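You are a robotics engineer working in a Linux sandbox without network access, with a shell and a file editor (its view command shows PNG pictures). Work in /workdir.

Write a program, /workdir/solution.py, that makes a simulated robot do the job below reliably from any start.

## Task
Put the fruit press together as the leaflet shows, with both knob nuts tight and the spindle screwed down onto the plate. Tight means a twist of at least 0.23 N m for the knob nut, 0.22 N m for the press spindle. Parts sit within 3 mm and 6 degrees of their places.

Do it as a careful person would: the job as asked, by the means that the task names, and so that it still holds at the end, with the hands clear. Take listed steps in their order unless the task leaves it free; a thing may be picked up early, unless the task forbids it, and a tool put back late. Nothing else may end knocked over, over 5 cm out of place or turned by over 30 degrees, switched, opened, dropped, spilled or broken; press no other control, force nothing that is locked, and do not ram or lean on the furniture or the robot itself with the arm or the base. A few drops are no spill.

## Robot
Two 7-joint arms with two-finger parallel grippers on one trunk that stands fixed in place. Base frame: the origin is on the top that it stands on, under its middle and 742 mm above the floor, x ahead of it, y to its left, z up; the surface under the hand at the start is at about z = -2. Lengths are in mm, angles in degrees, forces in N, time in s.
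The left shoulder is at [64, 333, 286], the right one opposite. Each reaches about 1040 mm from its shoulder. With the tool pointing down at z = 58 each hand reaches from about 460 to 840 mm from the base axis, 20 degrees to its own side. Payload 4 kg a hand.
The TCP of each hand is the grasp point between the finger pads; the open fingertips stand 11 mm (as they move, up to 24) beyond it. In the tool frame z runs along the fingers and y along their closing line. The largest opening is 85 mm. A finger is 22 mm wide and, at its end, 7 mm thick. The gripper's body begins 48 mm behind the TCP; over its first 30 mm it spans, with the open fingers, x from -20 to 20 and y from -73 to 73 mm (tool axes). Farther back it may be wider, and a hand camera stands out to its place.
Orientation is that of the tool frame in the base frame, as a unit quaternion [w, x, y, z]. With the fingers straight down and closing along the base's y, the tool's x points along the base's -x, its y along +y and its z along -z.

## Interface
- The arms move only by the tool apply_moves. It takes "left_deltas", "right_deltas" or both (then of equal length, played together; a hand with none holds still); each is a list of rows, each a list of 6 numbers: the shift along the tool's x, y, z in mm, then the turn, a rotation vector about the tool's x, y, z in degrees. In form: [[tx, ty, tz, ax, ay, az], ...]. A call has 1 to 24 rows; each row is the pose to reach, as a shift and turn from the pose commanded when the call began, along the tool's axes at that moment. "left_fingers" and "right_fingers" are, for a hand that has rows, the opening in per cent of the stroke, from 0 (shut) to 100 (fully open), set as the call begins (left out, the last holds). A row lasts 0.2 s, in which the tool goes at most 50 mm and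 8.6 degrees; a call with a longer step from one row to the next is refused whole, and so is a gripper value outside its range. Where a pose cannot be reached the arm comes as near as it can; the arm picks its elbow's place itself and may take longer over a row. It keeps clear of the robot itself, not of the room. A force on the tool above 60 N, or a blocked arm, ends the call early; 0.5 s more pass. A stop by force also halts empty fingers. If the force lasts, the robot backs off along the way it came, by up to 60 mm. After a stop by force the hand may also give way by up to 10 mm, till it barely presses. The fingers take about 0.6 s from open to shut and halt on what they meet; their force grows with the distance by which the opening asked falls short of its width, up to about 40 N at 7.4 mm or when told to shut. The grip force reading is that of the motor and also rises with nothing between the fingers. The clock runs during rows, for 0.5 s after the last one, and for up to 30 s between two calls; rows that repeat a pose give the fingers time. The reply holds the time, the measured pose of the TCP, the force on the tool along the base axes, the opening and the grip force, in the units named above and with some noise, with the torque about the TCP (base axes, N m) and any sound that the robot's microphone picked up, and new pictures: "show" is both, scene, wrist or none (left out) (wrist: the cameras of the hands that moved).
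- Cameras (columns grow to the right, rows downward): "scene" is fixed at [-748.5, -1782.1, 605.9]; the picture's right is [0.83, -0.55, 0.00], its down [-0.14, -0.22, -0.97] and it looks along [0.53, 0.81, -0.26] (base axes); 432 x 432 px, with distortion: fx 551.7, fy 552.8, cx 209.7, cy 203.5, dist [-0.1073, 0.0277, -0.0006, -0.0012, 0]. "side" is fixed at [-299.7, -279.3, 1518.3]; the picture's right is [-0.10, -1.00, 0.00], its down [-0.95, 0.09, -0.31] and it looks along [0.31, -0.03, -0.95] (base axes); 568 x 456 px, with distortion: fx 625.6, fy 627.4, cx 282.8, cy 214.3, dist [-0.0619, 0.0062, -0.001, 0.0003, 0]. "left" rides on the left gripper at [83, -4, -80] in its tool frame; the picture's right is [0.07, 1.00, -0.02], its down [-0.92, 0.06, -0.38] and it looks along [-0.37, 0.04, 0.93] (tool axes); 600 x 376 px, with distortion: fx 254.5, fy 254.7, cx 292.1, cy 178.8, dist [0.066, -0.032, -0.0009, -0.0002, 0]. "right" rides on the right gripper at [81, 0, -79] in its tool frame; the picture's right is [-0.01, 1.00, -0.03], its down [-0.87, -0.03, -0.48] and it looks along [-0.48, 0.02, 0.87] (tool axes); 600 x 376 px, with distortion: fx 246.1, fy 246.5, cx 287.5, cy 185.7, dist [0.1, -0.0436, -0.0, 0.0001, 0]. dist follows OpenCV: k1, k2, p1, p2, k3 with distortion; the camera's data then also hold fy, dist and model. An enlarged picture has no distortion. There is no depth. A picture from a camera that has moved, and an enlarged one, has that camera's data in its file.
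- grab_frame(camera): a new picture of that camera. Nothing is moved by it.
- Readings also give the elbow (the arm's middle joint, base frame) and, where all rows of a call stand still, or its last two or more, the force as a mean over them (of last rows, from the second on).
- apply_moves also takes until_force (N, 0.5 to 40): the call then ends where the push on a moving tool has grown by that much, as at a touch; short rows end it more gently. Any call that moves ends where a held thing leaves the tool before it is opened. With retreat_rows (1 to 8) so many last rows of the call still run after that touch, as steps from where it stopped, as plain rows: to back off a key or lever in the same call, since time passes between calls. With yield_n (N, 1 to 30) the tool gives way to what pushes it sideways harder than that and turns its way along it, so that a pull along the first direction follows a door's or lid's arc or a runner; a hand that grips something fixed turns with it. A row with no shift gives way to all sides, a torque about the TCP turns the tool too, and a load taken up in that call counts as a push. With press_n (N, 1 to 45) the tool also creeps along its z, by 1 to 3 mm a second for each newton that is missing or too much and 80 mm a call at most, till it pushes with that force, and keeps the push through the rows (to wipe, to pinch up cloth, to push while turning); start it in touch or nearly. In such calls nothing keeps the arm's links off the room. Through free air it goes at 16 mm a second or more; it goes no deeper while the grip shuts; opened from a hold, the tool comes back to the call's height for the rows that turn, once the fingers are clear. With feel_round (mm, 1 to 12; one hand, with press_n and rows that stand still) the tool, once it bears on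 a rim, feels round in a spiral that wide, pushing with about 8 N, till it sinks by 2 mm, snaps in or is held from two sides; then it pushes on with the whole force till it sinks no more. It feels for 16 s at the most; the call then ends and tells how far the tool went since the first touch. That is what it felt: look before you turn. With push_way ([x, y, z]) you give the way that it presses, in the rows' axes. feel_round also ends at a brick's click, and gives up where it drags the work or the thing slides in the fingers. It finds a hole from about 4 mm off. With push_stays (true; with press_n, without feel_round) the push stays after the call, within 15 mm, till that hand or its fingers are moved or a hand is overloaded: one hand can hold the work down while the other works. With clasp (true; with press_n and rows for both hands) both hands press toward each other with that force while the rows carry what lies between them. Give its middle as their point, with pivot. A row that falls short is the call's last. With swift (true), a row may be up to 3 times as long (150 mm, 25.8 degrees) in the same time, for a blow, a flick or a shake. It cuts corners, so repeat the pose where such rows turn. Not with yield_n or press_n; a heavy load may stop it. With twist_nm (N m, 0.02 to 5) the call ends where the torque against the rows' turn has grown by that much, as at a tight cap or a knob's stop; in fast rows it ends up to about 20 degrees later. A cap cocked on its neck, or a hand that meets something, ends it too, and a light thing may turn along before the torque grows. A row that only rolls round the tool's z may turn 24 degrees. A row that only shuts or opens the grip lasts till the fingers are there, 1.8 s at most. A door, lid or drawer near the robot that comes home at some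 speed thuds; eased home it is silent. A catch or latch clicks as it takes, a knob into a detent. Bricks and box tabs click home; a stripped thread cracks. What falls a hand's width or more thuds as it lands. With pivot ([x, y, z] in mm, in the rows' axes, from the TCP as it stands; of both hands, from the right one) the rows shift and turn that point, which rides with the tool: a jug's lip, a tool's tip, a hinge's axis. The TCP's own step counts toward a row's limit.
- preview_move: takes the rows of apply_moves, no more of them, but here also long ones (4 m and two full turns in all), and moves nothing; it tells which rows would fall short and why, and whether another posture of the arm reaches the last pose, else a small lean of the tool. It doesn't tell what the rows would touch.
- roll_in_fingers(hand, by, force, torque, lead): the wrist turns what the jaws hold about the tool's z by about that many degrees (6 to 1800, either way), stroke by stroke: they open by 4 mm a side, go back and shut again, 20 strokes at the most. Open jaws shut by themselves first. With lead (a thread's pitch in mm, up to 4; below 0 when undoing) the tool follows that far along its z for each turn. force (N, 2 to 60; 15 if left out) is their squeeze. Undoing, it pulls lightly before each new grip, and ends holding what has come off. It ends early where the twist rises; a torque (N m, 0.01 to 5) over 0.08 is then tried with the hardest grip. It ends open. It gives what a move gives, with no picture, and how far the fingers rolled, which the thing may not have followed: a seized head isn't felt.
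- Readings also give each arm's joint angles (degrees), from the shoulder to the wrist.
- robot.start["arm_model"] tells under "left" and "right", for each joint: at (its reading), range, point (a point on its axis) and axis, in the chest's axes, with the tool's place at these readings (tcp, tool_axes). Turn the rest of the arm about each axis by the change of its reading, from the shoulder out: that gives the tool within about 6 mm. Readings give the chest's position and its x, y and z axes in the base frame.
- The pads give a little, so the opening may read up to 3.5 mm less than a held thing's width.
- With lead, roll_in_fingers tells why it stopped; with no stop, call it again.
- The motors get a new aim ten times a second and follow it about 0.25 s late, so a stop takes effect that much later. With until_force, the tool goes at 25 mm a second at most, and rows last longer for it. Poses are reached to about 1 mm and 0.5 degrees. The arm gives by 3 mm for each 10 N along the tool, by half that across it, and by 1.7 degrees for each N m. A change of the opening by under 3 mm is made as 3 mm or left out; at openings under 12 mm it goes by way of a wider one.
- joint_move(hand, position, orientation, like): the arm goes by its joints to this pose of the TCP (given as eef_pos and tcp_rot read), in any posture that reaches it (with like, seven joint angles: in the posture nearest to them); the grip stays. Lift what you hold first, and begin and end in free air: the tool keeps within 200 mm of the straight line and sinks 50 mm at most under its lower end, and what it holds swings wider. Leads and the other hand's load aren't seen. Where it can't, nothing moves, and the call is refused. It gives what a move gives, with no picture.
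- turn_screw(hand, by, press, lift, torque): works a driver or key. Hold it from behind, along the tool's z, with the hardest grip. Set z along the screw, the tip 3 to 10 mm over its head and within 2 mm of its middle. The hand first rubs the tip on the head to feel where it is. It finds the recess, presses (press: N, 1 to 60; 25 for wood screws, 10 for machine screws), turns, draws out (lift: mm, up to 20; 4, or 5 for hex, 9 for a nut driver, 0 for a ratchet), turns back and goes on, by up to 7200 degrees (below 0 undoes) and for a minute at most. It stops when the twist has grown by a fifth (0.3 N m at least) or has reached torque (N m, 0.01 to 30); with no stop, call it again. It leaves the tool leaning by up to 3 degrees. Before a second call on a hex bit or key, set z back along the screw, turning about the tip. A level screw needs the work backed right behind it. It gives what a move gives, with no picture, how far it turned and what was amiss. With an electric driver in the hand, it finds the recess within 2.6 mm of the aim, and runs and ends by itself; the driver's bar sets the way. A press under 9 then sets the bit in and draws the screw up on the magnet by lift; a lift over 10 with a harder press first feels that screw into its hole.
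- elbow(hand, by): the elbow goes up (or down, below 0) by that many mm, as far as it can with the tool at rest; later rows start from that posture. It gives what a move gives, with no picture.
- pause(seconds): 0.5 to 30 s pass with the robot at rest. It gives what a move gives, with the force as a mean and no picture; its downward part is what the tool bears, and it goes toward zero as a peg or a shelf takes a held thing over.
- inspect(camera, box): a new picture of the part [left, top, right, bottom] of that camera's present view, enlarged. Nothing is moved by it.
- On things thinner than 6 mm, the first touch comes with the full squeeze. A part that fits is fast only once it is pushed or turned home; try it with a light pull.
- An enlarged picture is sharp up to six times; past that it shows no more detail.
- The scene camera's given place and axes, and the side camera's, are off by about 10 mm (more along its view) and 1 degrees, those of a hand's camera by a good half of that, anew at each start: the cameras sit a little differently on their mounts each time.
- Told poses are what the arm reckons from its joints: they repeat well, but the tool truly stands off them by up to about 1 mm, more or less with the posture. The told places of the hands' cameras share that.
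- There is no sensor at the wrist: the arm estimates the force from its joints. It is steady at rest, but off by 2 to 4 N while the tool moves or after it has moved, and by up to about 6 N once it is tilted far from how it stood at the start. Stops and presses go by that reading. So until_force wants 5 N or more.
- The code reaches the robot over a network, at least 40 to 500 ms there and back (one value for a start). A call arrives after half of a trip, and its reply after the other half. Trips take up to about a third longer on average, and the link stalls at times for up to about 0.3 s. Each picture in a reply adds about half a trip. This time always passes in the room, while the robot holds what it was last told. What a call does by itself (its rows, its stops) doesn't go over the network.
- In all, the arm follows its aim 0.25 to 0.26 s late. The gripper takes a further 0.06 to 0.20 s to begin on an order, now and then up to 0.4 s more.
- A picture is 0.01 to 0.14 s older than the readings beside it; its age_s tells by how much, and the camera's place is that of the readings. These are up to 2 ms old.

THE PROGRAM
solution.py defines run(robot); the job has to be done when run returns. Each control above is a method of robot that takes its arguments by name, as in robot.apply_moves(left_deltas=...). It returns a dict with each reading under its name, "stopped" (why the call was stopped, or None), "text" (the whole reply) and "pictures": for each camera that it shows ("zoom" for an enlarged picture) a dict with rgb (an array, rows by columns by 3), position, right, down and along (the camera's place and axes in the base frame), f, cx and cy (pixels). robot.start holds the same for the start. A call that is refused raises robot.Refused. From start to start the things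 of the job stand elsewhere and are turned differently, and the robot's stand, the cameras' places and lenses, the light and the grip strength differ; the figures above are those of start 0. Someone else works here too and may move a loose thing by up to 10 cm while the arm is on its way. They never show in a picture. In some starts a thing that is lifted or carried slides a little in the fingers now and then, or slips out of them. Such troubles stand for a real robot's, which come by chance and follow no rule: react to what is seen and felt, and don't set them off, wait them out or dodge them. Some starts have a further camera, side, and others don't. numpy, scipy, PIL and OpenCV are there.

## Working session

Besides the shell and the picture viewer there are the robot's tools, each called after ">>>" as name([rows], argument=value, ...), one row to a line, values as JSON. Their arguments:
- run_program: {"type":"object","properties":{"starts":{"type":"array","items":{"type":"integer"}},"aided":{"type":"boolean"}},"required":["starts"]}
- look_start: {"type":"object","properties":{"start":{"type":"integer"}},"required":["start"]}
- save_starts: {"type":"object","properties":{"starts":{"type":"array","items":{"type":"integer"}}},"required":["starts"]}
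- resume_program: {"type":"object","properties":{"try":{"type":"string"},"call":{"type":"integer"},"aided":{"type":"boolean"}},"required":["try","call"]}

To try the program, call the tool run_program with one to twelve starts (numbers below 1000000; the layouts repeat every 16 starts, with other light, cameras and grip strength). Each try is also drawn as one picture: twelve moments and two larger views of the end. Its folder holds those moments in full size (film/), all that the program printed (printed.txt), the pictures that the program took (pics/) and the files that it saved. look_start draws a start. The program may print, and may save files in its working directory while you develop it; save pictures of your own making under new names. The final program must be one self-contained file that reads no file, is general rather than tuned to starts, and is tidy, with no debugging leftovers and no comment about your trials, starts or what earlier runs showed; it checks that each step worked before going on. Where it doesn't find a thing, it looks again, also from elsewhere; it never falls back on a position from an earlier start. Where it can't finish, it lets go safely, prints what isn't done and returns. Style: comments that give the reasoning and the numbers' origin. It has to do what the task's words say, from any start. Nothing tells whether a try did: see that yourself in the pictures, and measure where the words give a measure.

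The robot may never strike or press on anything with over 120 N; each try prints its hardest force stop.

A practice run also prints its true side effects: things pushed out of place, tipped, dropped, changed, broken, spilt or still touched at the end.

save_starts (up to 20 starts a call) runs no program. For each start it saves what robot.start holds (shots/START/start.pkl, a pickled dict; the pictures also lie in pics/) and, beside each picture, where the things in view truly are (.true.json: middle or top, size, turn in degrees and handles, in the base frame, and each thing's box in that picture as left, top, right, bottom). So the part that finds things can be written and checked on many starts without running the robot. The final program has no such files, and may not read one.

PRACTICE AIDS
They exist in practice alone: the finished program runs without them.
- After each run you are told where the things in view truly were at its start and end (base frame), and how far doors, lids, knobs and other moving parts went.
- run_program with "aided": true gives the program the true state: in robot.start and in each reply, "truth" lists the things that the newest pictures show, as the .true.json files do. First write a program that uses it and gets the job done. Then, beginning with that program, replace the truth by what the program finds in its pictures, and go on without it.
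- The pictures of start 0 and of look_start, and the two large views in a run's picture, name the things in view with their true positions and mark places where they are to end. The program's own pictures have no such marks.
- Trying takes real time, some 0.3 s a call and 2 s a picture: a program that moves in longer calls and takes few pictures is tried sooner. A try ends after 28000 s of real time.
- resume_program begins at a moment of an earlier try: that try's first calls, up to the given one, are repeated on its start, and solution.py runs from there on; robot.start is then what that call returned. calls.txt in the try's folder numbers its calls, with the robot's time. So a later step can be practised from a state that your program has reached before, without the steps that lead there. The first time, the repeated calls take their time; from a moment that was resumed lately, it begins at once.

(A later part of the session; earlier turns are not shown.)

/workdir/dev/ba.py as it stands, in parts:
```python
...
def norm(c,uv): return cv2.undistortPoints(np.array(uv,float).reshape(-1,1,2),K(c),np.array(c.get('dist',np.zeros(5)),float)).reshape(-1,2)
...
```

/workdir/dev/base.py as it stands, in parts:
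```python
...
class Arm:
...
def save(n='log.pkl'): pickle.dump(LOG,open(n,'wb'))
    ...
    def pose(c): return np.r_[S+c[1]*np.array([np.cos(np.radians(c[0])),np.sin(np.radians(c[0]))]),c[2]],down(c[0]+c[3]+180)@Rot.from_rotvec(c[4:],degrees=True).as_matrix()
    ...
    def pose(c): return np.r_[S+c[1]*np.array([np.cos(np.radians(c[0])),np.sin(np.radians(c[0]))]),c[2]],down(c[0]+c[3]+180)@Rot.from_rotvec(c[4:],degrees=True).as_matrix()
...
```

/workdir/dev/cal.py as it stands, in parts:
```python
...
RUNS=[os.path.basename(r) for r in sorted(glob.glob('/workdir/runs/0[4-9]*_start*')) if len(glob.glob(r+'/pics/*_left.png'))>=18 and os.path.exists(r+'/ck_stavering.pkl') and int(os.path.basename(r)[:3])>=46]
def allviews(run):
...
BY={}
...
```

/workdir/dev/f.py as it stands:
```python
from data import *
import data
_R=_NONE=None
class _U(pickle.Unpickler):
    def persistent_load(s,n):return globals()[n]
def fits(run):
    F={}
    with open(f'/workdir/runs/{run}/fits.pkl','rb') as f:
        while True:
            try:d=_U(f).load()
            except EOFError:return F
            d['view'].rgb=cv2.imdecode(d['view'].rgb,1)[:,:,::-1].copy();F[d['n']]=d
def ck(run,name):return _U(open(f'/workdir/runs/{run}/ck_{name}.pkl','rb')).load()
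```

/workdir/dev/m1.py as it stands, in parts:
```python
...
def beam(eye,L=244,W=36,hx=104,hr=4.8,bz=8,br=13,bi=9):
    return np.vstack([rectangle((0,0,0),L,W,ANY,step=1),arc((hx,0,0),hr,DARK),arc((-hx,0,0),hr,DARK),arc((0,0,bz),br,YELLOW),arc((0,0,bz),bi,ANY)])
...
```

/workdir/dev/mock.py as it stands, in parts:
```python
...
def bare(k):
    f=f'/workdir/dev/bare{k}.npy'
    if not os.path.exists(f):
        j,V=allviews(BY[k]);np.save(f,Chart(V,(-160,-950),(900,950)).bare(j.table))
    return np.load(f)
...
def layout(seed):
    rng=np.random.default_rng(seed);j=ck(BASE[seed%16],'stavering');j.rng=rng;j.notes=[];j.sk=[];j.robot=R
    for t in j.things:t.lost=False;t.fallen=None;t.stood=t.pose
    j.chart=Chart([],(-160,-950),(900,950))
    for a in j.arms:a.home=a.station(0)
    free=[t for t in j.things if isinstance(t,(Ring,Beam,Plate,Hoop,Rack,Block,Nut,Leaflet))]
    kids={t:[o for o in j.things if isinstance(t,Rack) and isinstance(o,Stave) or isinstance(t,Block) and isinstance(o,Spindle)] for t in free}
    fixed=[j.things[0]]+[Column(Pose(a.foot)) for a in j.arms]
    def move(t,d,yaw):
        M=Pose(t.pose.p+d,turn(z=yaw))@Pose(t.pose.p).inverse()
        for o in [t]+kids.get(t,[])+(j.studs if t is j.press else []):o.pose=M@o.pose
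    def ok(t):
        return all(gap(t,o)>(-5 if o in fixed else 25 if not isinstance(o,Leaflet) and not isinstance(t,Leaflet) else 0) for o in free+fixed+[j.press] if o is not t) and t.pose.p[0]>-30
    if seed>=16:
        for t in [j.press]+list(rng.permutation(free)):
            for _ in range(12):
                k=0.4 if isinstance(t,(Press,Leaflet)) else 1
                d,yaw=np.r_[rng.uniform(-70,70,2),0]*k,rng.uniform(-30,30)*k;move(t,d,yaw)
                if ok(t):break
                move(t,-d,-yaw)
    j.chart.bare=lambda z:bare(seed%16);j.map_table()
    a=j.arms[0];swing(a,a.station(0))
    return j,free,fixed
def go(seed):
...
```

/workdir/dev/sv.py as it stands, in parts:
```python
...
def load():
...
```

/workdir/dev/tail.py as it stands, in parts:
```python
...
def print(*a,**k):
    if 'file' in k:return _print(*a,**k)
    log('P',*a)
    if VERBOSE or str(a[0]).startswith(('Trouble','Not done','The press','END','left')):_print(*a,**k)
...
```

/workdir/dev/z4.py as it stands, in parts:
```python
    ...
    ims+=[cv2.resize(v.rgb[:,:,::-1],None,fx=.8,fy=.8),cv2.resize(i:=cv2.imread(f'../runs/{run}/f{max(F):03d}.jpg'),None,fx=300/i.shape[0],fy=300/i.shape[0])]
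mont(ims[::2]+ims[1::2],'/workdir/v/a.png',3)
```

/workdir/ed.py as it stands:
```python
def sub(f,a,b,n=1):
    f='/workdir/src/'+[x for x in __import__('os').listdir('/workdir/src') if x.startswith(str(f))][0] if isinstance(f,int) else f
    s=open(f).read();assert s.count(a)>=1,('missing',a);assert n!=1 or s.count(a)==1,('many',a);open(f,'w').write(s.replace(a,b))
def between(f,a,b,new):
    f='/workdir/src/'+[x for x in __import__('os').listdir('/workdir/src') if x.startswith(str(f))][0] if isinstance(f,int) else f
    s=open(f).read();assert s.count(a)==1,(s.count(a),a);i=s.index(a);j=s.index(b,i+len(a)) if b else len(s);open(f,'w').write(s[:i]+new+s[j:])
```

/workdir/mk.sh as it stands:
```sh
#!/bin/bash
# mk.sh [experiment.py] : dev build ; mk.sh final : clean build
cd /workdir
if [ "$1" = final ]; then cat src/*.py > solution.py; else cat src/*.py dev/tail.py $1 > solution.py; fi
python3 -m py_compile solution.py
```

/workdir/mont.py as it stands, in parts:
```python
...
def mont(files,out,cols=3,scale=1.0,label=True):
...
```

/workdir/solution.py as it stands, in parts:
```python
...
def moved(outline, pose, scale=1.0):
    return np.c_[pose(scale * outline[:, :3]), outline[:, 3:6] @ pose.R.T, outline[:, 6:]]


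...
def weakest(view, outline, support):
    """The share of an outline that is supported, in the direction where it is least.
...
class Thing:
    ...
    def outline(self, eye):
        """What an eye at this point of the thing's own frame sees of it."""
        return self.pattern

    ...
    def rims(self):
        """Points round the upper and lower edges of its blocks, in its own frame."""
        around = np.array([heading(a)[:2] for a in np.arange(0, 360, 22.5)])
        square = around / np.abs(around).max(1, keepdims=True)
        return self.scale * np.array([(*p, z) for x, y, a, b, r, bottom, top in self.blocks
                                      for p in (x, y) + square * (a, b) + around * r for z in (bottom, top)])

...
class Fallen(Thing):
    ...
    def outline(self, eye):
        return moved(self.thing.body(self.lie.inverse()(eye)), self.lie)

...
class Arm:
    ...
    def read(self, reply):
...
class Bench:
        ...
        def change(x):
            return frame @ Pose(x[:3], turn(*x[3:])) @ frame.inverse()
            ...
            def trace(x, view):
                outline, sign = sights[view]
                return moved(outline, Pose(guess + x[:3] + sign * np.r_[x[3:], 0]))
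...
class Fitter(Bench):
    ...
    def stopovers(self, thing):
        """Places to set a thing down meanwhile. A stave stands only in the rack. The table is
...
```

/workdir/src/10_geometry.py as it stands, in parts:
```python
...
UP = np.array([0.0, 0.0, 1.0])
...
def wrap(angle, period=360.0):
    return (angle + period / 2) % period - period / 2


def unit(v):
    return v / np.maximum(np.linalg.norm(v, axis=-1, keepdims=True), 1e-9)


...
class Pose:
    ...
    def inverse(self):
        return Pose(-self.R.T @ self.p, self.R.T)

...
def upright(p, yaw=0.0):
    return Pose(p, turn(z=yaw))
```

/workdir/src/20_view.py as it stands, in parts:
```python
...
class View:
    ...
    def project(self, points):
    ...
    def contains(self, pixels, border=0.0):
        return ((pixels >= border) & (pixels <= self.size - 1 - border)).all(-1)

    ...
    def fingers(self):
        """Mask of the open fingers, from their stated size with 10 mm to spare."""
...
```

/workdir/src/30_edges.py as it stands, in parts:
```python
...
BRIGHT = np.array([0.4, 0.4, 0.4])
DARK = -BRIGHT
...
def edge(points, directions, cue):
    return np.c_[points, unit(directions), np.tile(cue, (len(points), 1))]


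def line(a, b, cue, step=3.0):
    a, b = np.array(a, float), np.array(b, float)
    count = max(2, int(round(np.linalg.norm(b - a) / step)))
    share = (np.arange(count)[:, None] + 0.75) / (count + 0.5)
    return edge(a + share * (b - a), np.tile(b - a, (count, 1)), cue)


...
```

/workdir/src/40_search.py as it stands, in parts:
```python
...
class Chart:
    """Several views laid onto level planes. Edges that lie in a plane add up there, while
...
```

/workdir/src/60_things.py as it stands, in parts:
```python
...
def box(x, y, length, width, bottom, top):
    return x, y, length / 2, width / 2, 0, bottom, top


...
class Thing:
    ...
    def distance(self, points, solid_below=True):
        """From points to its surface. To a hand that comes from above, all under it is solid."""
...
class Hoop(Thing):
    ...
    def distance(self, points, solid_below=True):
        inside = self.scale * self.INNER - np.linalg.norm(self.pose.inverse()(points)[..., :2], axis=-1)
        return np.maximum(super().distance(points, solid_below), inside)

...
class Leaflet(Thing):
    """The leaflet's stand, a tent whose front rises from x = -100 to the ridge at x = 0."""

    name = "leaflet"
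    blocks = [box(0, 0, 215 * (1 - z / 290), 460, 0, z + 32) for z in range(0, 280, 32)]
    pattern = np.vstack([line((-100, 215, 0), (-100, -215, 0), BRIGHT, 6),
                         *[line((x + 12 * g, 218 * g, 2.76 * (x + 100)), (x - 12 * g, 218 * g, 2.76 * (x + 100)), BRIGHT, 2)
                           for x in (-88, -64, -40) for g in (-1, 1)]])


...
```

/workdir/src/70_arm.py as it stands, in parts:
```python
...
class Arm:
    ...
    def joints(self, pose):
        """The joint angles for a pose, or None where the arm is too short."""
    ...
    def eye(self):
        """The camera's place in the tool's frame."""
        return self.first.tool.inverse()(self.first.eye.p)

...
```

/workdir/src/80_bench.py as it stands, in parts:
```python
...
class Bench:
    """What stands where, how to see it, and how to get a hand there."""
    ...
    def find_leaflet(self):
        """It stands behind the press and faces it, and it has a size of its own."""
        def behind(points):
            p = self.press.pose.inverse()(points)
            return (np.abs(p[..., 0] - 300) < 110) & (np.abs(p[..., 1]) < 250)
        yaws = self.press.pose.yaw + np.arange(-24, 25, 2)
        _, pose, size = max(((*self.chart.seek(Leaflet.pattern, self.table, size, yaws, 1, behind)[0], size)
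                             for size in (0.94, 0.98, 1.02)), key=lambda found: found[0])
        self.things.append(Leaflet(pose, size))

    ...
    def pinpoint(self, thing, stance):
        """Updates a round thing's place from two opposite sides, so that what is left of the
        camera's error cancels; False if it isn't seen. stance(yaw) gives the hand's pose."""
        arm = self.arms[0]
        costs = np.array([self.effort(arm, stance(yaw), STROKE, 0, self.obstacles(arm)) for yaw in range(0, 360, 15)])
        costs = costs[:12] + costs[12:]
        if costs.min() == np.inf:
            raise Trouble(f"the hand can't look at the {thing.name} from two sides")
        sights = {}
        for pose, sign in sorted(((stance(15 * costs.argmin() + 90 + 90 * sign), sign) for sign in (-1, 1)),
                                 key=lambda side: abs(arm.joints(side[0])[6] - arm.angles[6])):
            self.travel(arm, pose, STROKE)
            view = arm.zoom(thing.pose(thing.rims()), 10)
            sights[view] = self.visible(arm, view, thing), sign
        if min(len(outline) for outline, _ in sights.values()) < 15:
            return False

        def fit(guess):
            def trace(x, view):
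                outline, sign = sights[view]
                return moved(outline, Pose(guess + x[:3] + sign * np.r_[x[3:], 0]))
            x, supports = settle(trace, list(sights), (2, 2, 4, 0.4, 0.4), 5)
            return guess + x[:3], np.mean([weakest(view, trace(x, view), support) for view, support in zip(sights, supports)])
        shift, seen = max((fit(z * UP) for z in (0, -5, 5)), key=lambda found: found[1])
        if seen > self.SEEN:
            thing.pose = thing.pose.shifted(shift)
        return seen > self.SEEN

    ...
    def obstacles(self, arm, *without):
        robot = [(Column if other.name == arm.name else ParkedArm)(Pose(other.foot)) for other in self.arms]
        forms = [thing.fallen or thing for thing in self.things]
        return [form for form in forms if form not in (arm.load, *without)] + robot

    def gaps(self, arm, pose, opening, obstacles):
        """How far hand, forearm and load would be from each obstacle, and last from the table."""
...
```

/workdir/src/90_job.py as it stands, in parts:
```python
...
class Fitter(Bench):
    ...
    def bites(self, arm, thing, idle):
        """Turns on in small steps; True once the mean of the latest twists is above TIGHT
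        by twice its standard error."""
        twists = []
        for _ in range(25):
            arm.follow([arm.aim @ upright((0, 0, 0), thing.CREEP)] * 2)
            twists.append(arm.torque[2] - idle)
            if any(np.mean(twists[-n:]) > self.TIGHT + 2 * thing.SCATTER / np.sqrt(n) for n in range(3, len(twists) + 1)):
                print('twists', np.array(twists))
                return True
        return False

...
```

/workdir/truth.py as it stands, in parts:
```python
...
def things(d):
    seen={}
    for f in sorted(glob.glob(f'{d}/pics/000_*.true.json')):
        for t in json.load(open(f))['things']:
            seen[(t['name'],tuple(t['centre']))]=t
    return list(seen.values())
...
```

```bash
cd /workdir && cat dev/cal.py | head -30; ls shots | tr '\n' ' '; ls v | grep -i leaf
```

```text
from f import *
def survey(run,name):
    j=ck(run,'stavering');arm=[a for a in j.arms if a.name==name][0]
    rel=arm.first.told.inverse()@arm.first.tool;V=[]
    fs=[f for f in sorted(glob.glob(f'/workdir/runs/{run}/pics/*_{name}.png')) if os.path.exists(f.replace(name,'left' if name=='right' else 'right'))][2:18]
    for f in fs:
        d=json.load(open(f[:-3]+'json'));d['rgb']=cv2.imread(f)[:,:,::-1].copy();v=View(d,Pose(),Pose());v.tool=v.told@rel;v.file=f;v.age=d['age_s'];V.append(v)
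    return j,arm,V
RUNS=[os.path.basename(r) for r in sorted(glob.glob('/workdir/runs/0[4-9]*_start*')) if len(glob.glob(r+'/pics/*_left.png'))>=18 and os.path.exists(r+'/ck_stavering.pkl') and int(os.path.basename(r)[:3])>=46]
def allviews(run):
    W=[]
    for name in('left','right'):
        j,arm,V=survey(run,name)
        if arm is j.arms[0]:
            rel=arm.first.told.inverse()@arm.first.tool
            for f in [f for f in sorted(glob.glob(f'/workdir/runs/{run}/pics/*_{name}.png')) if f>V[-1].file][:3]:
                d=json.load(open(f[:-3]+'json'));d['rgb']=cv2.imread(f)[:,:,::-1].copy();v=View(d,Pose(),Pose());v.tool=v.told@rel;V.append(v)
        for v in V:v.eye=v.told@arm.mount
        W+=V
    return j,W
BY={}
for r in RUNS:
    if r!='060_start19':BY[int(r.split('start')[1])%16]=r
0 1 10 1000 1001 11 12 13 14 15 16 17 18 19 2 3 32 33 4 5 6 7 8 9 
```

```bash
cd /workdir/dev && cat > t2.py <<'E'
from cal import *
ims=[]
for k in range(16):
    j,V=allviews(BY[k]);L=[t for t in j.things if isinstance(t,Leaflet)][0]
    u,w=np.meshgrid(np.linspace(235,-235,330),np.linspace(1.04,-0.04,215))
    P=L.pose(L.scale*np.dstack([-100+100*w,u,276*w]));n=L.pose.R@unit(np.array([-276.,0,100]))
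    def q(v):
        px=v.project(P[::8,::8]);ok=v.contains(px,2)&(((P[::8,::8]-v.eye.p)@v.eye.R)[...,2]>50);i=np.clip(px,0,v.size-1).astype(int)
        ok&=v.fingers()[i[...,1],i[...,0]]==0;d=v.eye.p-P[107,165]
        return ok.mean()**4*max(0,unit(d)@n)/np.linalg.norm(d)**2
    v=max(V,key=q);im=cv2.remap(v.rgb[:,:,::-1].copy(),v.project(P).astype(np.float32),None,cv2.INTER_CUBIC)
    im=np.clip(im*(235/np.percentile(im,85)),0,255).astype(np.uint8);cv2.putText(im,BY[k][9:],(2,14),0,0.5,(255,0,0),2);ims.append(im)
mont(ims,'/workdir/v/a.png',4)
E
timeout 500 python3 t2.py
```

```text
(no output)
```

View /workdir/v/a.png

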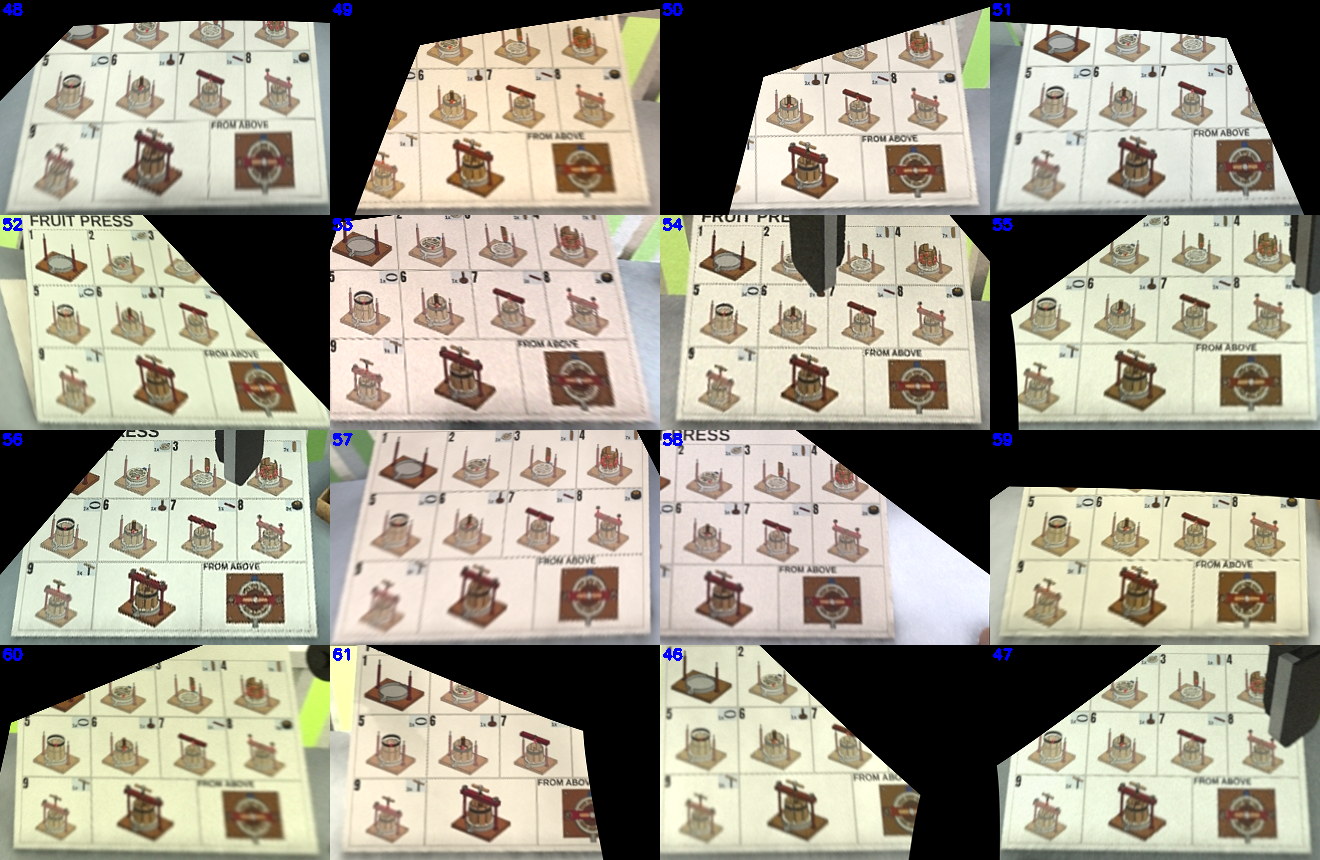

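```bash
cd /workdir/dev && cat > t3.py <<'E'
from cal import *
T={}
for r in RUNS:
    if not os.path.exists(f'/workdir/runs/{r}/fits.pkl'):continue
    t=None
    with open(f'/workdir/runs/{r}/fits.pkl','rb') as f:
        while t is None:
            try:d=data_U(f).load()
            except Exception:break
            t=next((x for x in d['truth'] if x['name']=='leaflet'),None)
    if t is None:continue
    try:j=ck(r,'stavering')
    except Exception:continue
    L=[x for x in j.things if isinstance(x,Leaflet)][0];T[r]=t
    k=[a for a in t if 'turn' in a or 'yaw' in a][0];P=upright(t['centre'],t[k]+90);e=P.inverse()(L.pose.p)
    print(r.replace('_start','/'),round(e[0]),round(e[1]),round(wrap(L.pose.yaw-P.yaw)),end=' | ')
pickle.dump(T,open('leaf.pkl','wb'));print(t)
E
sed -i 's/data_U/__import__("f")._U/' t3.py; timeout 550 python3 t3.py
```

```text
046/0 -4 7 -1 | 046/1 -1 6 0 | 046/3 -1 4 -1 | 046/4 5 5 0 | 046/5 -1 8 0 | 046/6 3 4 1 | 046/7 -2 7 0 | 046/8 5 3 0 | 049/12 6 1 1 | 049/8 5 3 0 | 049/9 1 0 -1 | 051/10 4 2 1 | 051/11 4 0 0 | 051/13 1 -1 0 | 051/14 -4 -7 -1 | 051/15 1 1 1 | 051/2 7 4 1 | 051/7 4 2 0 | 057/0 -4 7 -1 | 057/11 4 0 0 | 057/13 -1 1 0 | 057/15 1 1 1 | 057/3 -1 4 -1 | 057/4 5 5 0 | 057/5 -5 -12 0 | 058/16 -2 7 -1 | 058/17 3 -2 1 | 058/20 6 6 0 | 058/22 5 2 1 | 058/24 5 1 0 | 058/25 3 0 -1 | 058/28 5 3 1 | 060/18 7 4 1 | 060/19 -1 0 -1 | 060/21 -4 -47 0 | 060/23 5 3 0 | 060/25 1 0 -1 | 060/27 -1 4 0 | 060/28 5 3 1 | 069/26 4 4 1 | 069/29 -2 -1 0 | 069/30 -3 -8 -1 | 069/31 1 1 1 | 069/32 4 1 -1 | 069/33 1 -4 0 | 069/36 6 6 0 | 071/34 9 -14 -1 | 071/35 3 -2 -1 | 071/37 4 4 0 | 071/38 3 -4 1 | 071/39 0 -2 0 | 071/40 3 2 0 | 071/41 1 -2 -1 | 072/42 6 2 1 | 072/43 2 0 0 | 072/44 -4 15 1 | 072/45 1 5 0 | 072/46 -3 -11 -1 | 072/47 2 3 1 | 072/48 -4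 7 -1 | 073/34 9 -14 -1 | 073/37 4 4 0 | 073/39 3 7 0 | 073/40 3 2 0 | 073/45 1 2 0 | 074/34 9 -14 -1 | 074/37 4 2 0 | 074/39 3 7 0 | 074/40 3 2 0 | 074/45 1 5 0 | 075/49 3 -2 0 | 075/50 7 2 -1 | 075/51 3 -2 -1 | 075/52 9 18 0 | 075/53 -5 -11 0 | 075/54 3 4 1 | 076/55 -4 -2 0 | 076/56 3 0 0 | 076/57 1 -2 -1 | 076/58 6 -110 1 | 076/59 2 0 0 | 076/60 5 0 1 | 076/61 4 8 0 | {'name': 'leaflet', 'centre': [622.0, 13.0, 129.0], 'size': [417.0, 191.0, 263.0], 'yaw': -131.0, 'tilt': 0, 'foot_top_z': [-3.0, 260.0]}
```

```bash
cd /workdir && cat > e.py <<'E'
from ed import *
between(60,'''    pattern = np.vstack([line((-100, 215, 0)''','''

class Pole''','''    # The white sheet hardly shows on a white table, but the square picture "from above" on it does.
    pattern = np.vstack([
        *[line((x, a, 2.76 * (x + 100)), (x, b, 2.76 * (x + 100)), cue, step)
          for x, a, b, cue, step in ((-100, 215, -215, BRIGHT, 6), (-93, -99, -181, DARK, 3), (-65, -181, -99, DARK, 3))],
        *[line((x + way, y, 2.76 * (x + 100)), (x - way, y, 2.76 * (x + 100)), cue, 2)
          for xs, sides, cue in (((-88, -72, -40), (218, -218), BRIGHT), ((-88, -72), (-99, -181), DARK))
          for x in xs for y, way in zip(sides, (12, -12))]])
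''')
E
python3 e.py; cd dev; cat > t3.py <<'E'
from cal import *
T=pickle.load(open('leaf.pkl','rb'));U={r.split('start')[1]:r for r in T if r!='060_start19'}
for r in sorted(U.values())[::-1][int(sys.argv[1])::2]:
    t=T[r];j,V=allviews(r);j.chart=Chart(V,(-160,-950),(900,950));j.find_leaflet();L=j.things[-1]
    P=upright(t['centre'],t['yaw']+90);e=P.inverse()(L.pose.p)
    print(r[9:]+':',round(e[0]),round(e[1]),round(wrap(L.pose.yaw-P.yaw)),end=' | ',flush=True)
E
(timeout 570 python3 t3.py 0 > /tmp/m0 2>&1 & timeout 570 python3 t3.py 1 > /tmp/m1 2>&1; wait; cat /tmp/m0 /tmp/m1)
```

```text
61: 1 8 1 | 59: -1 4 1 | 57: 0 6 0 | 55: 0 7 1 | 53: -3 -1 0 | 51: -1 4 0 | 49: -1 6 1 | 40: 0 6 -1 | 37: 1 7 0 | 48: -4 7 0 | 46: -8 -4 0 | 43: -1 4 -1 | 41: 0 6 0 | 35: -5 -6 0 | 33: -3 6 1 | 31: -2 4 0 | 29: -2 5 0 | 28: -1 5 0 | 25: 0 8 0 | 21: -3 -1 0 | 24: 0 6 -1 | 20: 9 18 1 | 16: -2 5 0 | 4: 9 18 -1 | 15: -3 2 0 | 11: 0 0 -1 | 7: -1 9 1 | 14: -9 0 0 | 9: 0 8 0 | 12: 2 5 0 | 1: -1 4 1 | 60: 2 5 0 | 58: 8 16 0 | 56: 1 4 -1 | 54: 8 13 -1 | 52: 10 20 1 | 50: 11 17 -1 | 45: 0 6 1 | 39: 3 7 1 | 34: 9 14 -1 | 47: -2 4 0 | 44: 1 8 0 | 42: 14 20 0 | 38: 8 13 0 | 36: 5 16 1 | 32: 0 7 0 | 30: -8 -1 0 | 26: 8 16 0 | 27: 0 2 -1 | 23: 2 8 1 | 18: 11 17 -1 | 22: 10 11 -1 | 17: -1 4 1 | 5: -5 1 0 | 3: -1 6 0 | 13: 0 6 0 | 0: -2 7 0 | 2: 11 13 -1 | 10: 8 14 0 | 8: 0 6 -1 | 6: 6 10 0 | 
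```

```bash
cd /workdir && sed -i 's/-99, -181/-93, -175/g; s/-181, -99/-175, -93/' src/60_things.py && sed -i 's/for size in (0.94, 0.98, 1.02))/for size in np.arange(0.92, 1.05, 0.02))/' src/80_bench.py && cd dev && sed -i "s/,end=' | ',flush/,round(436*L.scale-t['size'][0]),end='|',flush/" t3.py && (timeout 570 python3 t3.py 0 > /tmp/m0 2>&1 & timeout 570 python3 t3.py 1 > /tmp/m1 2>&1; wait; cat /tmp/m0 /tmp/m1); python3 -c "
import pickle;print(sorted({tuple(t['size']) for t in pickle.load(open('leaf.pkl','rb')).values()}))"
```

```text
61: 13 13 -1 36|59: -4 -1 1 -28|57: 1 0 0 -6|55: -6 -6 1 -34|53: -5 -7 0 -35|51: -3 -2 0 -24|49: 3 2 1 -2|40: 3 2 -1 -5|37: 2 3 0 0|48: -2 3 0 -8|46: -10 -10 0 -50|43: -4 -3 1 -28|41: 1 0 0 -6|35: -5 -6 0 -33|33: 3 0 -1 -2|31: 3 0 0 -3|29: -2 -1 0 -7|28: 1 1 0 0|25: 1 2 0 -6|21: -5 -7 0 -35|24: 3 0 -1 -5|20: 4 3 1 3|60: 3 1 0 0|58: 4 4 0 5|56: 3 0 -1 -5|54: 3 0 -1 -5|52: 2 5 1 3|50: 5 2 -1 -1|45: -2 -3 1 -16|39: 5 3 1 1|34: 5 2 -1 -1|47: 2 3 0 -3|44: 3 1 0 0|42: 4 2 0 -4|38: 1 0 0 -5|36: 4 6 1 3|32: 4 3 0 1|30: 3 5 0 2|26: 4 4 0 5|27: -2 -4 -1 -28|23: 2 2 1 1|18: 5 2 -1 -1|22: 5 2 -1 4|17: 3 -2 -1 -2|[(398.0, 182.0, 251.0), (402.0, 184.0, 254.0), (405.0, 186.0, 256.0), (406.0, 186.0, 256.0), (416.0, 191.0, 263.0), (417.0, 191.0, 263.0), (424.0, 194.0, 268.0), (429.0, 197.0, 271.0), (430.0, 197.0, 271.0), (435.0, 200.0, 275.0), (436.0, 200.0, 276.0), (443.0, 203.0, 280.0), (444.0, 203.0, 280.0), (451.0, 207.0, 285.0)]
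```

```bash
cd /workdir && python3 - <<'E'
from ed import *
sub(60,"    blocks = [box(0, 0, 215 * (1 - z / 290), 460, 0, z + 32) for z in range(0, 280, 32)]","    # It is 436 wide and 276 high, but its printed frame may pass for its edge.\n    blocks = [box(0, 0, 215 * (1 - z / 290), 478, 0, z + 30) for z in range(0, 280, 30)]")
sub(80,"np.arange(0.92, 1.05, 0.02)","(0.93, 0.96, 0.99, 1.02)")
E
cd dev; cat > t4.py <<'E'
from cal import *
T=pickle.load(open('leaf.pkl','rb'));out={}
for k in range(int(sys.argv[1]),16,2):
    r=BY[k];t=T[r];j,V=allviews(r);j.chart=Chart(V,(-160,-950),(900,950));t0=time.time();j.find_leaflet();L=j.things[-1]
    P=upright(t['centre']*np.array([1,1,0])+j.table*UP,t['yaw']+90);w,d,h=t['size']
    C=P([(x*d/2*(1-s),y*w/2,s*h) for x in(-1,1) for y in(-1,1) for s in np.linspace(0,1,8)])
    np.save(f'leaf{k}.npy',np.r_[L.pose.p,L.pose.yaw,L.scale]);np.save(f'bare{k}.npy',j.chart.bare(j.table))
    print(r[9:]+':',round(L.distance(C[:16]).max()),round(L.distance(C[16:]).max()),end=' | ',flush=True)
print(time.time()-t0)
E
(timeout 570 python3 t4.py 0 > /tmp/m0 2>&1 & timeout 570 python3 t4.py 1 > /tmp/m1 2>&1; wait; cat /tmp/m0 /tmp/m1)
sed -i 's/^    for a in j.arms:a.home=a.station(0)/&\n    L=[t for t in j.things if isinstance(t,Leaflet)][0];x=np.load(f"leaf{seed%16}.npy");L.pose,L.scale=upright(x[:3],x[3]),x[4]/' mock.py
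```

```text
48: -5 -5 | 50: 1 -5 | 52: -1 -7 | 54: -2 -2 | 56: 1 1 | 58: -2 -2 | 60: -1 -4 | 46: 9 15 | 15.413439512252808
49: 3 3 | 51: -2 3 | 53: 1 5 | 55: -2 -3 | 57: -3 -4 | 59: 1 4 | 61: 2 -3 | 47: -3 -3 | 15.391797304153442
```

```bash
cd /workdir/dev && (timeout 1500 python3 mock.py 0 48 2 > /tmp/m0 2>&1 & timeout 1500 python3 mock.py 1 48 2 > /tmp/m1 2>&1; wait; sort -n /tmp/m0 /tmp/m1 | cut -c1-200 | awk 'NF>3 || $2!="ok"'; cat /tmp/m0 /tmp/m1 | wc -l)
```

```text
Still running in the background as job /tmp/bash_jobs.1000/c794301fef04 (pid 18615).
```

```bash
cd /workdir && sed -n 41,200p src/20_view.py; cat src/30_edges.py; sed -n 63,90p src/40_search.py
```

```text
                         cv2.INTER_LINEAR, borderMode=cv2.BORDER_REPLICATE)

    def fingers(self):
        """Mask of the open fingers, from their stated size with 10 mm to spare."""
        mask = np.zeros(self.rgb.shape[:2], np.uint8)
        for side in (-1, 1):
            corners = [(x, side * y, z) for x in (-21, 21) for y, z in ((33, 21), (66, 21), (0, -45), (95, -45))]
            hull = cv2.convexHull(self.project(self.tool(corners)).astype(np.int32))
            cv2.fillConvexPoly(mask, hull, 1)
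        return mask


def landmark_misses(views):
    """A function that tells, for a mount correction, by how much rays to the same landmarks miss each other."""
    sift = cv2.SIFT_create(nfeatures=900, contrastThreshold=0.02, enable_precise_upscale=True)
    marks = []
    for view in views:
        points, looks = sift.detectAndCompute(cv2.cvtColor(view.rgb, cv2.COLOR_RGB2GRAY), 1 - view.fingers())
        if len(points) >= 10:
            marks.append((view, view.rays(np.array([k.pt for k in points])), looks))

    def gaps(mount, pair):
        """The angle (mrad) by which each two rays miss one plane, and whether they converge."""
        first, second, a, b = pair
        first, second = first.told @ mount, second.told @ mount
        a, b, base = a @ first.R.T, b @ second.R.T, second.p - first.p
        na, nb = np.cross(base, a), np.cross(base, b)
        return 1000 * (na * b).sum(1) / np.sqrt((na * na + nb * nb).sum(1)), (a - b) @ base > 0

    pairs = []
    for i, (first, a, looks_a) in enumerate(marks):
        for second, b, looks_b in marks[:i]:
            found = np.array([(m.queryIdx, m.trainIdx) for m, n in cv2.BFMatcher().knnMatch(looks_a, looks_b, k=2)
                              if m.distance < 0.8 * n.distance], int).reshape(-1, 2)
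            gap, ahead = gaps(Pose(), (first, second, a[found[:, 0]], b[found[:, 1]]))
            found = found[ahead & (np.abs(gap) < 60)]  # the told mount explains no larger miss
            if len(found) >= 8 and np.linalg.norm(first.told.p - second.told.p) > 30:
                pairs.append((first, second, a[found[:, 0]], b[found[:, 1]]))
    return lambda mount: np.concatenate([gaps(mount, pair)[0] for pair in pairs])


# ------------------------------------------------------------------------------ outlines
# An outline is an array with one row for each sample: its point, its direction and a cue.
# The inside lies to the left of the direction, and the cue holds the weights of red, green
# and blue by which the inside exceeds the outside. Differences survive any colour cast.

BRIGHT = np.array([0.4, 0.4, 0.4])
DARK = -BRIGHT
WARM = np.array([1.0, 0.0, -1.0])
RED = np.array([1.0, -1.0, 0.0])
YELLOW = np.array([0.0, 1.0, -1.0])
ANY = np.zeros(3)


def edge(points, directions, cue):
    return np.c_[points, unit(directions), np.tile(cue, (len(points), 1))]


def line(a, b, cue, step=3.0):
    a, b = np.array(a, float), np.array(b, float)
    count = max(2, int(round(np.linalg.norm(b - a) / step)))
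    share = (np.arange(count)[:, None] + 0.75) / (count + 0.5)
    return edge(a + share * (b - a), np.tile(b - a, (count, 1)), cue)


def polygon(corners, cue, step=3.0):
    corners = np.array(corners, float)
    return np.vstack([line(a, b, cue, step) for a, b in zip(corners, np.roll(corners, -1, 0))])


def rectangle(centre, length, width, cue, yaw=0.0, step=3.0):
    corners = np.array([(1, 1, 0), (-1, 1, 0), (-1, -1, 0), (1, -1, 0)]) * (length / 2, width / 2, 0)
    return polygon(upright(centre, yaw)(corners), cue, step)


def arc(centre, radius, cue, middle=0.0, span=360.0, count=36):
    a = np.radians(middle + span * ((np.arange(count) + 0.5) / count - 0.5))
    return edge(centre + radius * np.c_[np.cos(a), np.sin(a), 0 * a], np.c_[-np.sin(a), np.cos(a), 0 * a], cue)


def rod(a, b, radius, eye, cue, step=3.0):
    """The two flanks that a cylinder from a to b shows to the eye."""
    a, b = np.array(a, float), np.array(b, float)
    side = np.cross(unit(b - a), eye - a)
    if side @ side < 2 * radius ** 2:  # seen end on
        return np.empty((0, 9))
    side *= radius / np.sqrt(side @ side - radius ** 2)
    return np.vstack([line(a + side, b + side, cue, step), line(b - side, a - side, cue, step)])


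def solid(sections, eye, step):
    """The silhouette and the sharp creases of a body lofted through level polygons."""
    faces = [sections[0][::-1], sections[-1]] + [
        np.array([lower[i - 1], lower[i], upper[i], upper[i - 1]])
        for lower, upper in zip(sections, sections[1:]) for i in range(len(lower))]
    normals = {}
    for face in faces:
        area = np.cross(face, np.roll(face, -1, 0)).sum(0)
        if np.linalg.norm(area) > 1:
            normals.update({(tuple(a), tuple(b)): unit(area) for a, b in zip(face, np.roll(face, -1, 0))})
    lines = []
    for (a, b), normal in normals.items():
        beyond = normals.get((b, a), normal)
        if normal @ (eye - a) > 0 and (beyond @ (eye - a) <= 0 or normal @ beyond < 0.7 and a < b):
            lines.append(line(a, b, ANY, step if a[2] == b[2] else 2 * step))
    return np.vstack(lines)


def screened(edges, eye, inside):
    """For each sample, whether a body lies before it, and whether behind it; inside(points) tells the body."""
    sight = unit(eye - edges[:, :3])[:, None] * np.arange(1, 60)[:, None]
    return [inside(edges[:, None, :3] + way * sight).any(1) for way in (1, -1)]


def moved(outline, pose, scale=1.0):
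    return np.c_[pose(scale * outline[:, :3]), outline[:, 3:6] @ pose.R.T, outline[:, 6:]]


def edges_near(view, outline, reach):
    """Searches `reach` mm to both sides of each sample for colour steps that suit its cue.

    Gives the samples' pixels, their outward normals in mm per pixel, and the offsets (mm)
    and strengths (0 to 1) of the best steps."""
    pixels = view.project(outline[:, :3])
    along = unit(view.project(outline[:, :3] + 0.1 * outline[:, 3:6]) - pixels)
    out = np.c_[-along[:, 1], along[:, 0]]
    per_mm = view.f[0] / np.maximum((outline[:, :3] - view.eye.p) @ view.eye.R[:, 2], 30)
    spacing = np.maximum(0.5, reach * per_mm / 24)
    across = spacing[:, None, None] * np.arange(-28, 29)[:, None] * out[:, None]
    strip = pixels[:, None, None] + np.array([-2.4, -1.2, 0, 1.2, 2.4])[:, None, None] * along[:, None, None]
    profile = view.colours((strip + across[:, None]).reshape(len(pixels), -1, 2))
    profile = cv2.GaussianBlur(profile.reshape(len(pixels), 5, -1, 3).mean(1), (7, 1), 1.3)
    drop = profile[:, :-4] - profile[:, 4:]
    cue = outline[:, None, 6:]
    step = np.where(cue.any(-1), (drop * cue).sum(-1), 0.7 * np.linalg.norm(drop, axis=-1))
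    before, here, after = step[:, :-2], step[:, 1:-1], step[:, 2:]
    place = np.arange(-25, 26) + 0.5 * (before - after) / np.minimum(before - 2 * here + after, -1e-6)
    # Steps under 3 grey levels are grain; from about 20 on, one is as good as another.
    height = np.where((here > before) & (here >= after), np.maximum(here - 3, 0), 0)
    height *= view.contains(pixels, 4)[:, None]
    best = np.argsort(-height, axis=1)[:, :4]
    height, place = np.take_along_axis(height, best, 1), np.take_along_axis(place, best, 1)
    strength = height / (0.5 * height + 0.5 * height[:, :1] + 6)
    return pixels, out / per_mm[:, None], np.clip(place, -26, 26) * (spacing / per_mm)[:, None], strength


def settle(trace, views, spread, reach, fine=0.3):
    """Finds the x for which the outlines trace(x, view) lie on the edges of all views.

    `spread` is how far each entry of x may be from zero. The tolerance shrinks from `reach`
    to `fine` mm, so that the outline as a whole decides which edges are its own. Returns x
    and, for each view, the support (0 to 1) of each sample, NaN where it is out of sight."""
    spread = np.array(spread, float)
    x = np.zeros(len(spread))
    for width in (reach, max(reach / 3, 4 * fine)):
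        slopes, offsets, strengths, seen = [], [], [], []
        for view in views:
            pixels, out, offset, strength = edges_near(view, trace(x, view), width)
            slopes.append(np.stack([100 * ((view.project(trace(x + nudge, view)[:, :3]) - pixels) * out).sum(1)
                                    for nudge in np.diag(spread / 100)], 1))
            offsets.append(offset)
            strengths.append(strength)
            seen.append(view.contains(pixels, 4))
        slope, offset, strength = np.vstack(slopes), np.vstack(offsets), np.vstack(strengths)
        so_far, change = x / np.maximum(spread, 1e-9), np.zeros(len(x))
        for tolerance in np.r_[np.geomspace(width / 2, fine, 16), [fine] * 4]:
            miss = offset - (slope @ change)[:, None]
            pull = strength * np.exp(-0.5 * (miss / tolerance) ** 2)
            share = pull / (pull.sum(1, keepdims=True) + 0.3)
            # Neighbouring samples err alike, so five of them count as one against the spread.
            weighted = slope.T / (5 * tolerance ** 2)
            change += np.linalg.solve((weighted * share.sum(1)) @ slope + np.eye(len(x)),
                                      weighted @ (share * miss).sum(1) - so_far - change)
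        x = x + change * spread
    support = np.where(np.concatenate(seen), (strength * (np.abs(miss) < 2 * fine)).max(1) > 0.3, np.nan)
    return x, np.split(support, np.cumsum([len(s) for s in seen])[:-1])


def weakest(view, outline, support):
    """The share of an outline that is supported, in the direction where it is least.

    A plain mean would be content with a long part that has slid along its length."""
    along = unit(view.project(outline[:, :3] + 0.1 * outline[:, 3:6]) - view.project(outline[:, :3]))
    weights = (along @ np.array([heading(a)[:2] for a in range(0, 180, 15)]).T) ** 2
    return float((np.nan_to_num(support) @ weights / (weights.sum(0) + 1)).min())


            for number, layer in enumerate(layers):
                samples = turned[kind.ravel() == number]
                stamp = np.zeros(best.shape, np.complex64)
                column, row = np.round(samples[:, :2] / self.CELL).astype(int).T
                np.add.at(stamp, (row, column), 1j * (samples[:, 3] + 1j * samples[:, 4]))
                spectrum = spectrum + layer * fft.fft2(stamp).conj()
            score = fft.ifft2(spectrum).real / len(outline)
            best_yaw[score > best] = yaw
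            best = np.maximum(best, score)
        found, points = [], self.points(foot)
        if where:
            best[~where(points)] = -1
        for _ in range(count):
            _, score, _, cell = cv2.minMaxLoc(best)
            found.append((score, upright(points[cell[::-1]], best_yaw[cell[::-1]])))
            cv2.circle(best, cell, 15, -1, -1)
        return found
```

```bash
sleep 200; sort -n /tmp/m0 /tmp/m1 | cut -c1-200 | awk 'NF>3 || $2!="ok"'; cat /tmp/m0 /tmp/m1 | wc -l; pgrep -f mock.py
```

```text
4 ok 30 {'detour': 1, 'helper': 1} 
5 ok 28 {'helper': 1} 
11 ok 39 {'detour': 2, 'helper': 2} 
12 ok 56 {'detour': 1, 'helper': 1} 
13 ok 27 {'helper': 1} 
16 ok 34 {'detour': 1, 'helper': 1} 
26 ok 20 {'stave cost 32': 1, 'helper': 1} 
28 ok 578 {'detour': 1, 'cross beam cost 450': 1} 
29 ok 27 {'helper': 1} 
37 ok 38 {'stave cost 26': 1, 'helper': 2} 
38 ok 29 {'helper': 1, 'stave cost 32': 1} 
40 ok 28 {'helper': 1} 
43 ok 37 {'helper': 3} 
45 ok 30 {'helper': 3} 
48
```

```bash
cd /workdir/dev && cat > t5.py <<'E'
from mock import *
import builtins
C=Counter();_r=Bench.route
def route(s,arm,goal,opening,low=False):
    r=_r(s,arm,goal,opening,low)
    if not r and not low:
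        C[arm.name,arm.load and arm.load.name,tuple((arm.aim.p/20).round().astype(int)*20)]+=1
        if sum(C.values())in(1,3,6,12):print(arm.name,bool(arm.load),arm.aim.p.round(),arm.angles.round(),'->',goal.p.round(),arm.joints(goal).round(),[(o.name or type(o).__name__,round(g)) for o,g in zip(s.obstacles(arm),s.gaps(arm,arm.aim,opening,s.obstacles(arm))) if g<25],flush=True)
        if sum(C.values())>25:print(len(C),C.most_common(2),s.beam.pose.p,s.beam.pose.yaw);os._exit(0)
    return r
Bench.route=route
go(28)
E
timeout 400 python3 -u t5.py 2>&1 | cut -c1-400
```

```text
right True [   9. -201.   80.] [133.  29.  -0. 138.  14.  43.   6.] -> [ 437. -232.  244.] [ -2.  29.  -0.  88. -21.  86. -39.] [('Column', 11)]
right True [   9. -201.   80.] [133.  29.  -0. 138.  14.  43.   6.] -> [200. 127.  50.] [77. 61. -0. 63.  6. 85. 11.] [('Column', 11)]
right False [ 372. -330.  400.] [ 0. -0. -0. 90. -0. 90.  0.] -> [  30. -212.   95.] [131.  25.  -0. 141.  15.  43.   7.] []
right False [ 372. -330.  400.] [ 0. -0. -0. 90. -0. 90.  0.] -> [  30. -212.   95.] [131.  25.  -0. 141.  15.  43.   7.] []
2 [(('right', None, (np.int64(380), np.int64(-320), np.int64(400))), 14), (('right', 'cross beam', (np.int64(0), np.int64(-200), np.int64(80))), 12)] [  62.19 -229.51   -2.17] 62.03769903345171
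```

```bash
cd /workdir && rm -rf src_bak5 && cp -r src src_bak5 && python3 - <<'E'
from ed import *
import re
between(90,'''            if any(np.mean(twists[-n:])''','''        return False

    def back_off''','''            for count in range(3, len(twists) + 1):
                twist = np.mean(twists[-count:])
                if twist > self.TIGHT + 2 * thing.SCATTER / np.sqrt(count):
                    print(f"The {thing.name} is tight at {twist:.2f} N m.")
                    return True
''')
for f in ('src/80_bench.py','src/90_job.py'):
    s=open(f).read();s,n=re.subn(r"^ +print\('.*\n",'',s,flags=re.M);open(f,'w').write(s);print(n)
s=open('src/10_geometry.py').read()
open('src/10_geometry.py','w').write('''"""Puts the fruit press together in the leaflet's order: stave ring, staves, hoop, pressing plate,
cross beam, knob nuts, spindle.

The fixed cameras are too far off for fits of a millimetre, so all is seen with those on the hands.
A survey calibrates them and finds each part by its outline. That outline is fitted again in close
pictures before the part is taken, while it is held and after it has been set in; so one that has
been moved, has slid or has fallen is noticed, and fetched anew. Seats and threads are checked by
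force, and tightness by the twist.
"""

'''+s)
E
./mk.sh final; grep -n "print(" solution.py; python3 -m pyflakes solution.py 2>&1 | head; awk 'length>125' solution.py | wc -l; wc -l solution.py; grep -n -i "trial\|start [0-9]\|earlier\|runs\b\|truth\|open(" solution.py; python3 - <<'E'
import ast,re
s=open('/workdir/solution.py').read();t=ast.parse(s)
names=[n.name for n in ast.walk(t) if isinstance(n,(ast.FunctionDef,ast.ClassDef))]+[a.name for n in ast.walk(t) if isinstance(n,ast.ImportFrom) for a in n.names]+[x.id for n in ast.walk(t) if isinstance(n,(ast.Module,ast.ClassDef)) for b in n.body if isinstance(b,ast.Assign) for tg in b.targets for x in ast.walk(tg) if isinstance(x,ast.Name)]
print([n for n in set(names) if len(re.findall(r'\b'+n+r'\b',s))<2])
E
awk 'length>125{print FILENAME":"FNR": "$0}' src/*.py
```

```text
2
7
1842:                    print(f"The {thing.name} is tight at {twist:.2f} N m.")
2164:                print(f"Trouble with {name}: {trouble}")
2175:    print("Not done: " + ", ".join(name for name, _ in steps) if steps else "The press is put together and tight.")
python3.13: No module named pyflakes
7
2175 solution.py
669:        """By the bar across its middle. The bar runs from post to post, and so the hand must
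818:    """The press spindle; x runs along its handle."""
2139:        """Starts a thread at its mouth, unless it is already there, and runs it down to a seat."""
['__matmul__', '__call__']
src/60_things.py:128:         self.blocks = [box(*(low + high)[:2] / 2, *(high - low)[:2], low[2], high[2]) for low, high in zip(rims.min(1), rims.max(1))]
src/80_bench.py:135:             shares = [weakest(view, moved(sights[view], change(guess + x)), support) for view, support in zip(sights, supports)]
src/80_bench.py:159:             fits.append(([weakest(view, moved(sights[view], pose), support) for view, support in zip(views, supports)], form, pose))
src/80_bench.py:183:         for enough, least, downs, swings in ((0.8, 0.5, (0, 5, 10), (0, -3, 3)), (0.6, 0.65, range(0, 21, 5), range(-20, 21, 4))):
src/80_bench.py:217:             return guess + x[:3], np.mean([weakest(view, trace(x, view), support) for view, support in zip(sights, supports)])
src/80_bench.py:273:                 matches = chart.seek(pattern, self.table, 1.0, range(-48, 49, 4), 2, lambda points: self.clearance(points, *group) > 30)
src/90_job.py:224:         for feasible, place in product((self.choose, self.detour), self.stopovers(thing if isinstance(thing, Stave) else fallen)):
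```

```bash
cd /workdir && python3 - <<'E'
from ed import *
sub(60,"low[2], high[2]) for low, high in zip(rims.min(1), rims.max(1))]","low[2], high[2])\n                       for low, high in zip(rims.min(1), rims.max(1))]")
sub(80,"change(guess + x)), support) for view, support in zip(sights, supports)]","change(guess + x)), support)\n                      for view, support in zip(sights, supports)]")
sub(80,"            fits.append(([weakest(view, moved(sights[view], pose), support) for view, support in zip(views, supports)], form, pose))","            shares = [weakest(view, moved(sights[view], pose), support) for view, support in zip(views, supports)]\n            fits.append((shares, form, pose))")
sub(80,"((0.8, 0.5, (0, 5, 10), (0, -3, 3)), (0.6, 0.65,","((0.8, 0.5, (0, 5, 10), (0, -3, 3)),\n                                             (0.6, 0.65,")
sub(80,"            return guess + x[:3], np.mean([weakest(view, trace(x, view), support) for view, support in zip(sights, supports)])","            shares = [weakest(view, trace(x, view), support) for view, support in zip(sights, supports)]\n            return guess + x[:3], np.mean(shares)")
sub(80,"range(-48, 49, 4), 2, lambda points: self.clearance","range(-48, 49, 4), 2,\n                                     lambda points: self.clearance")
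sub(90,"        for feasible, place in product((self.choose, self.detour), self.stopovers(thing if isinstance(thing, Stave) else fallen)):","        places = self.stopovers(thing if isinstance(thing, Stave) else fallen)\n        for feasible, place in product((self.choose, self.detour), places):")
E
./mk.sh final; awk 'length>125' solution.py | wc -l; md5sum solution.py; cp solution.py final1.py
cd dev && timeout 300 python3 mock.py 3 5 1
```

```text
0
cb90628c65fd63e42c417969bb94e7e4  solution.py
3 ok 35  
4 ok 36 {'detour': 1, 'helper': 1} 
```

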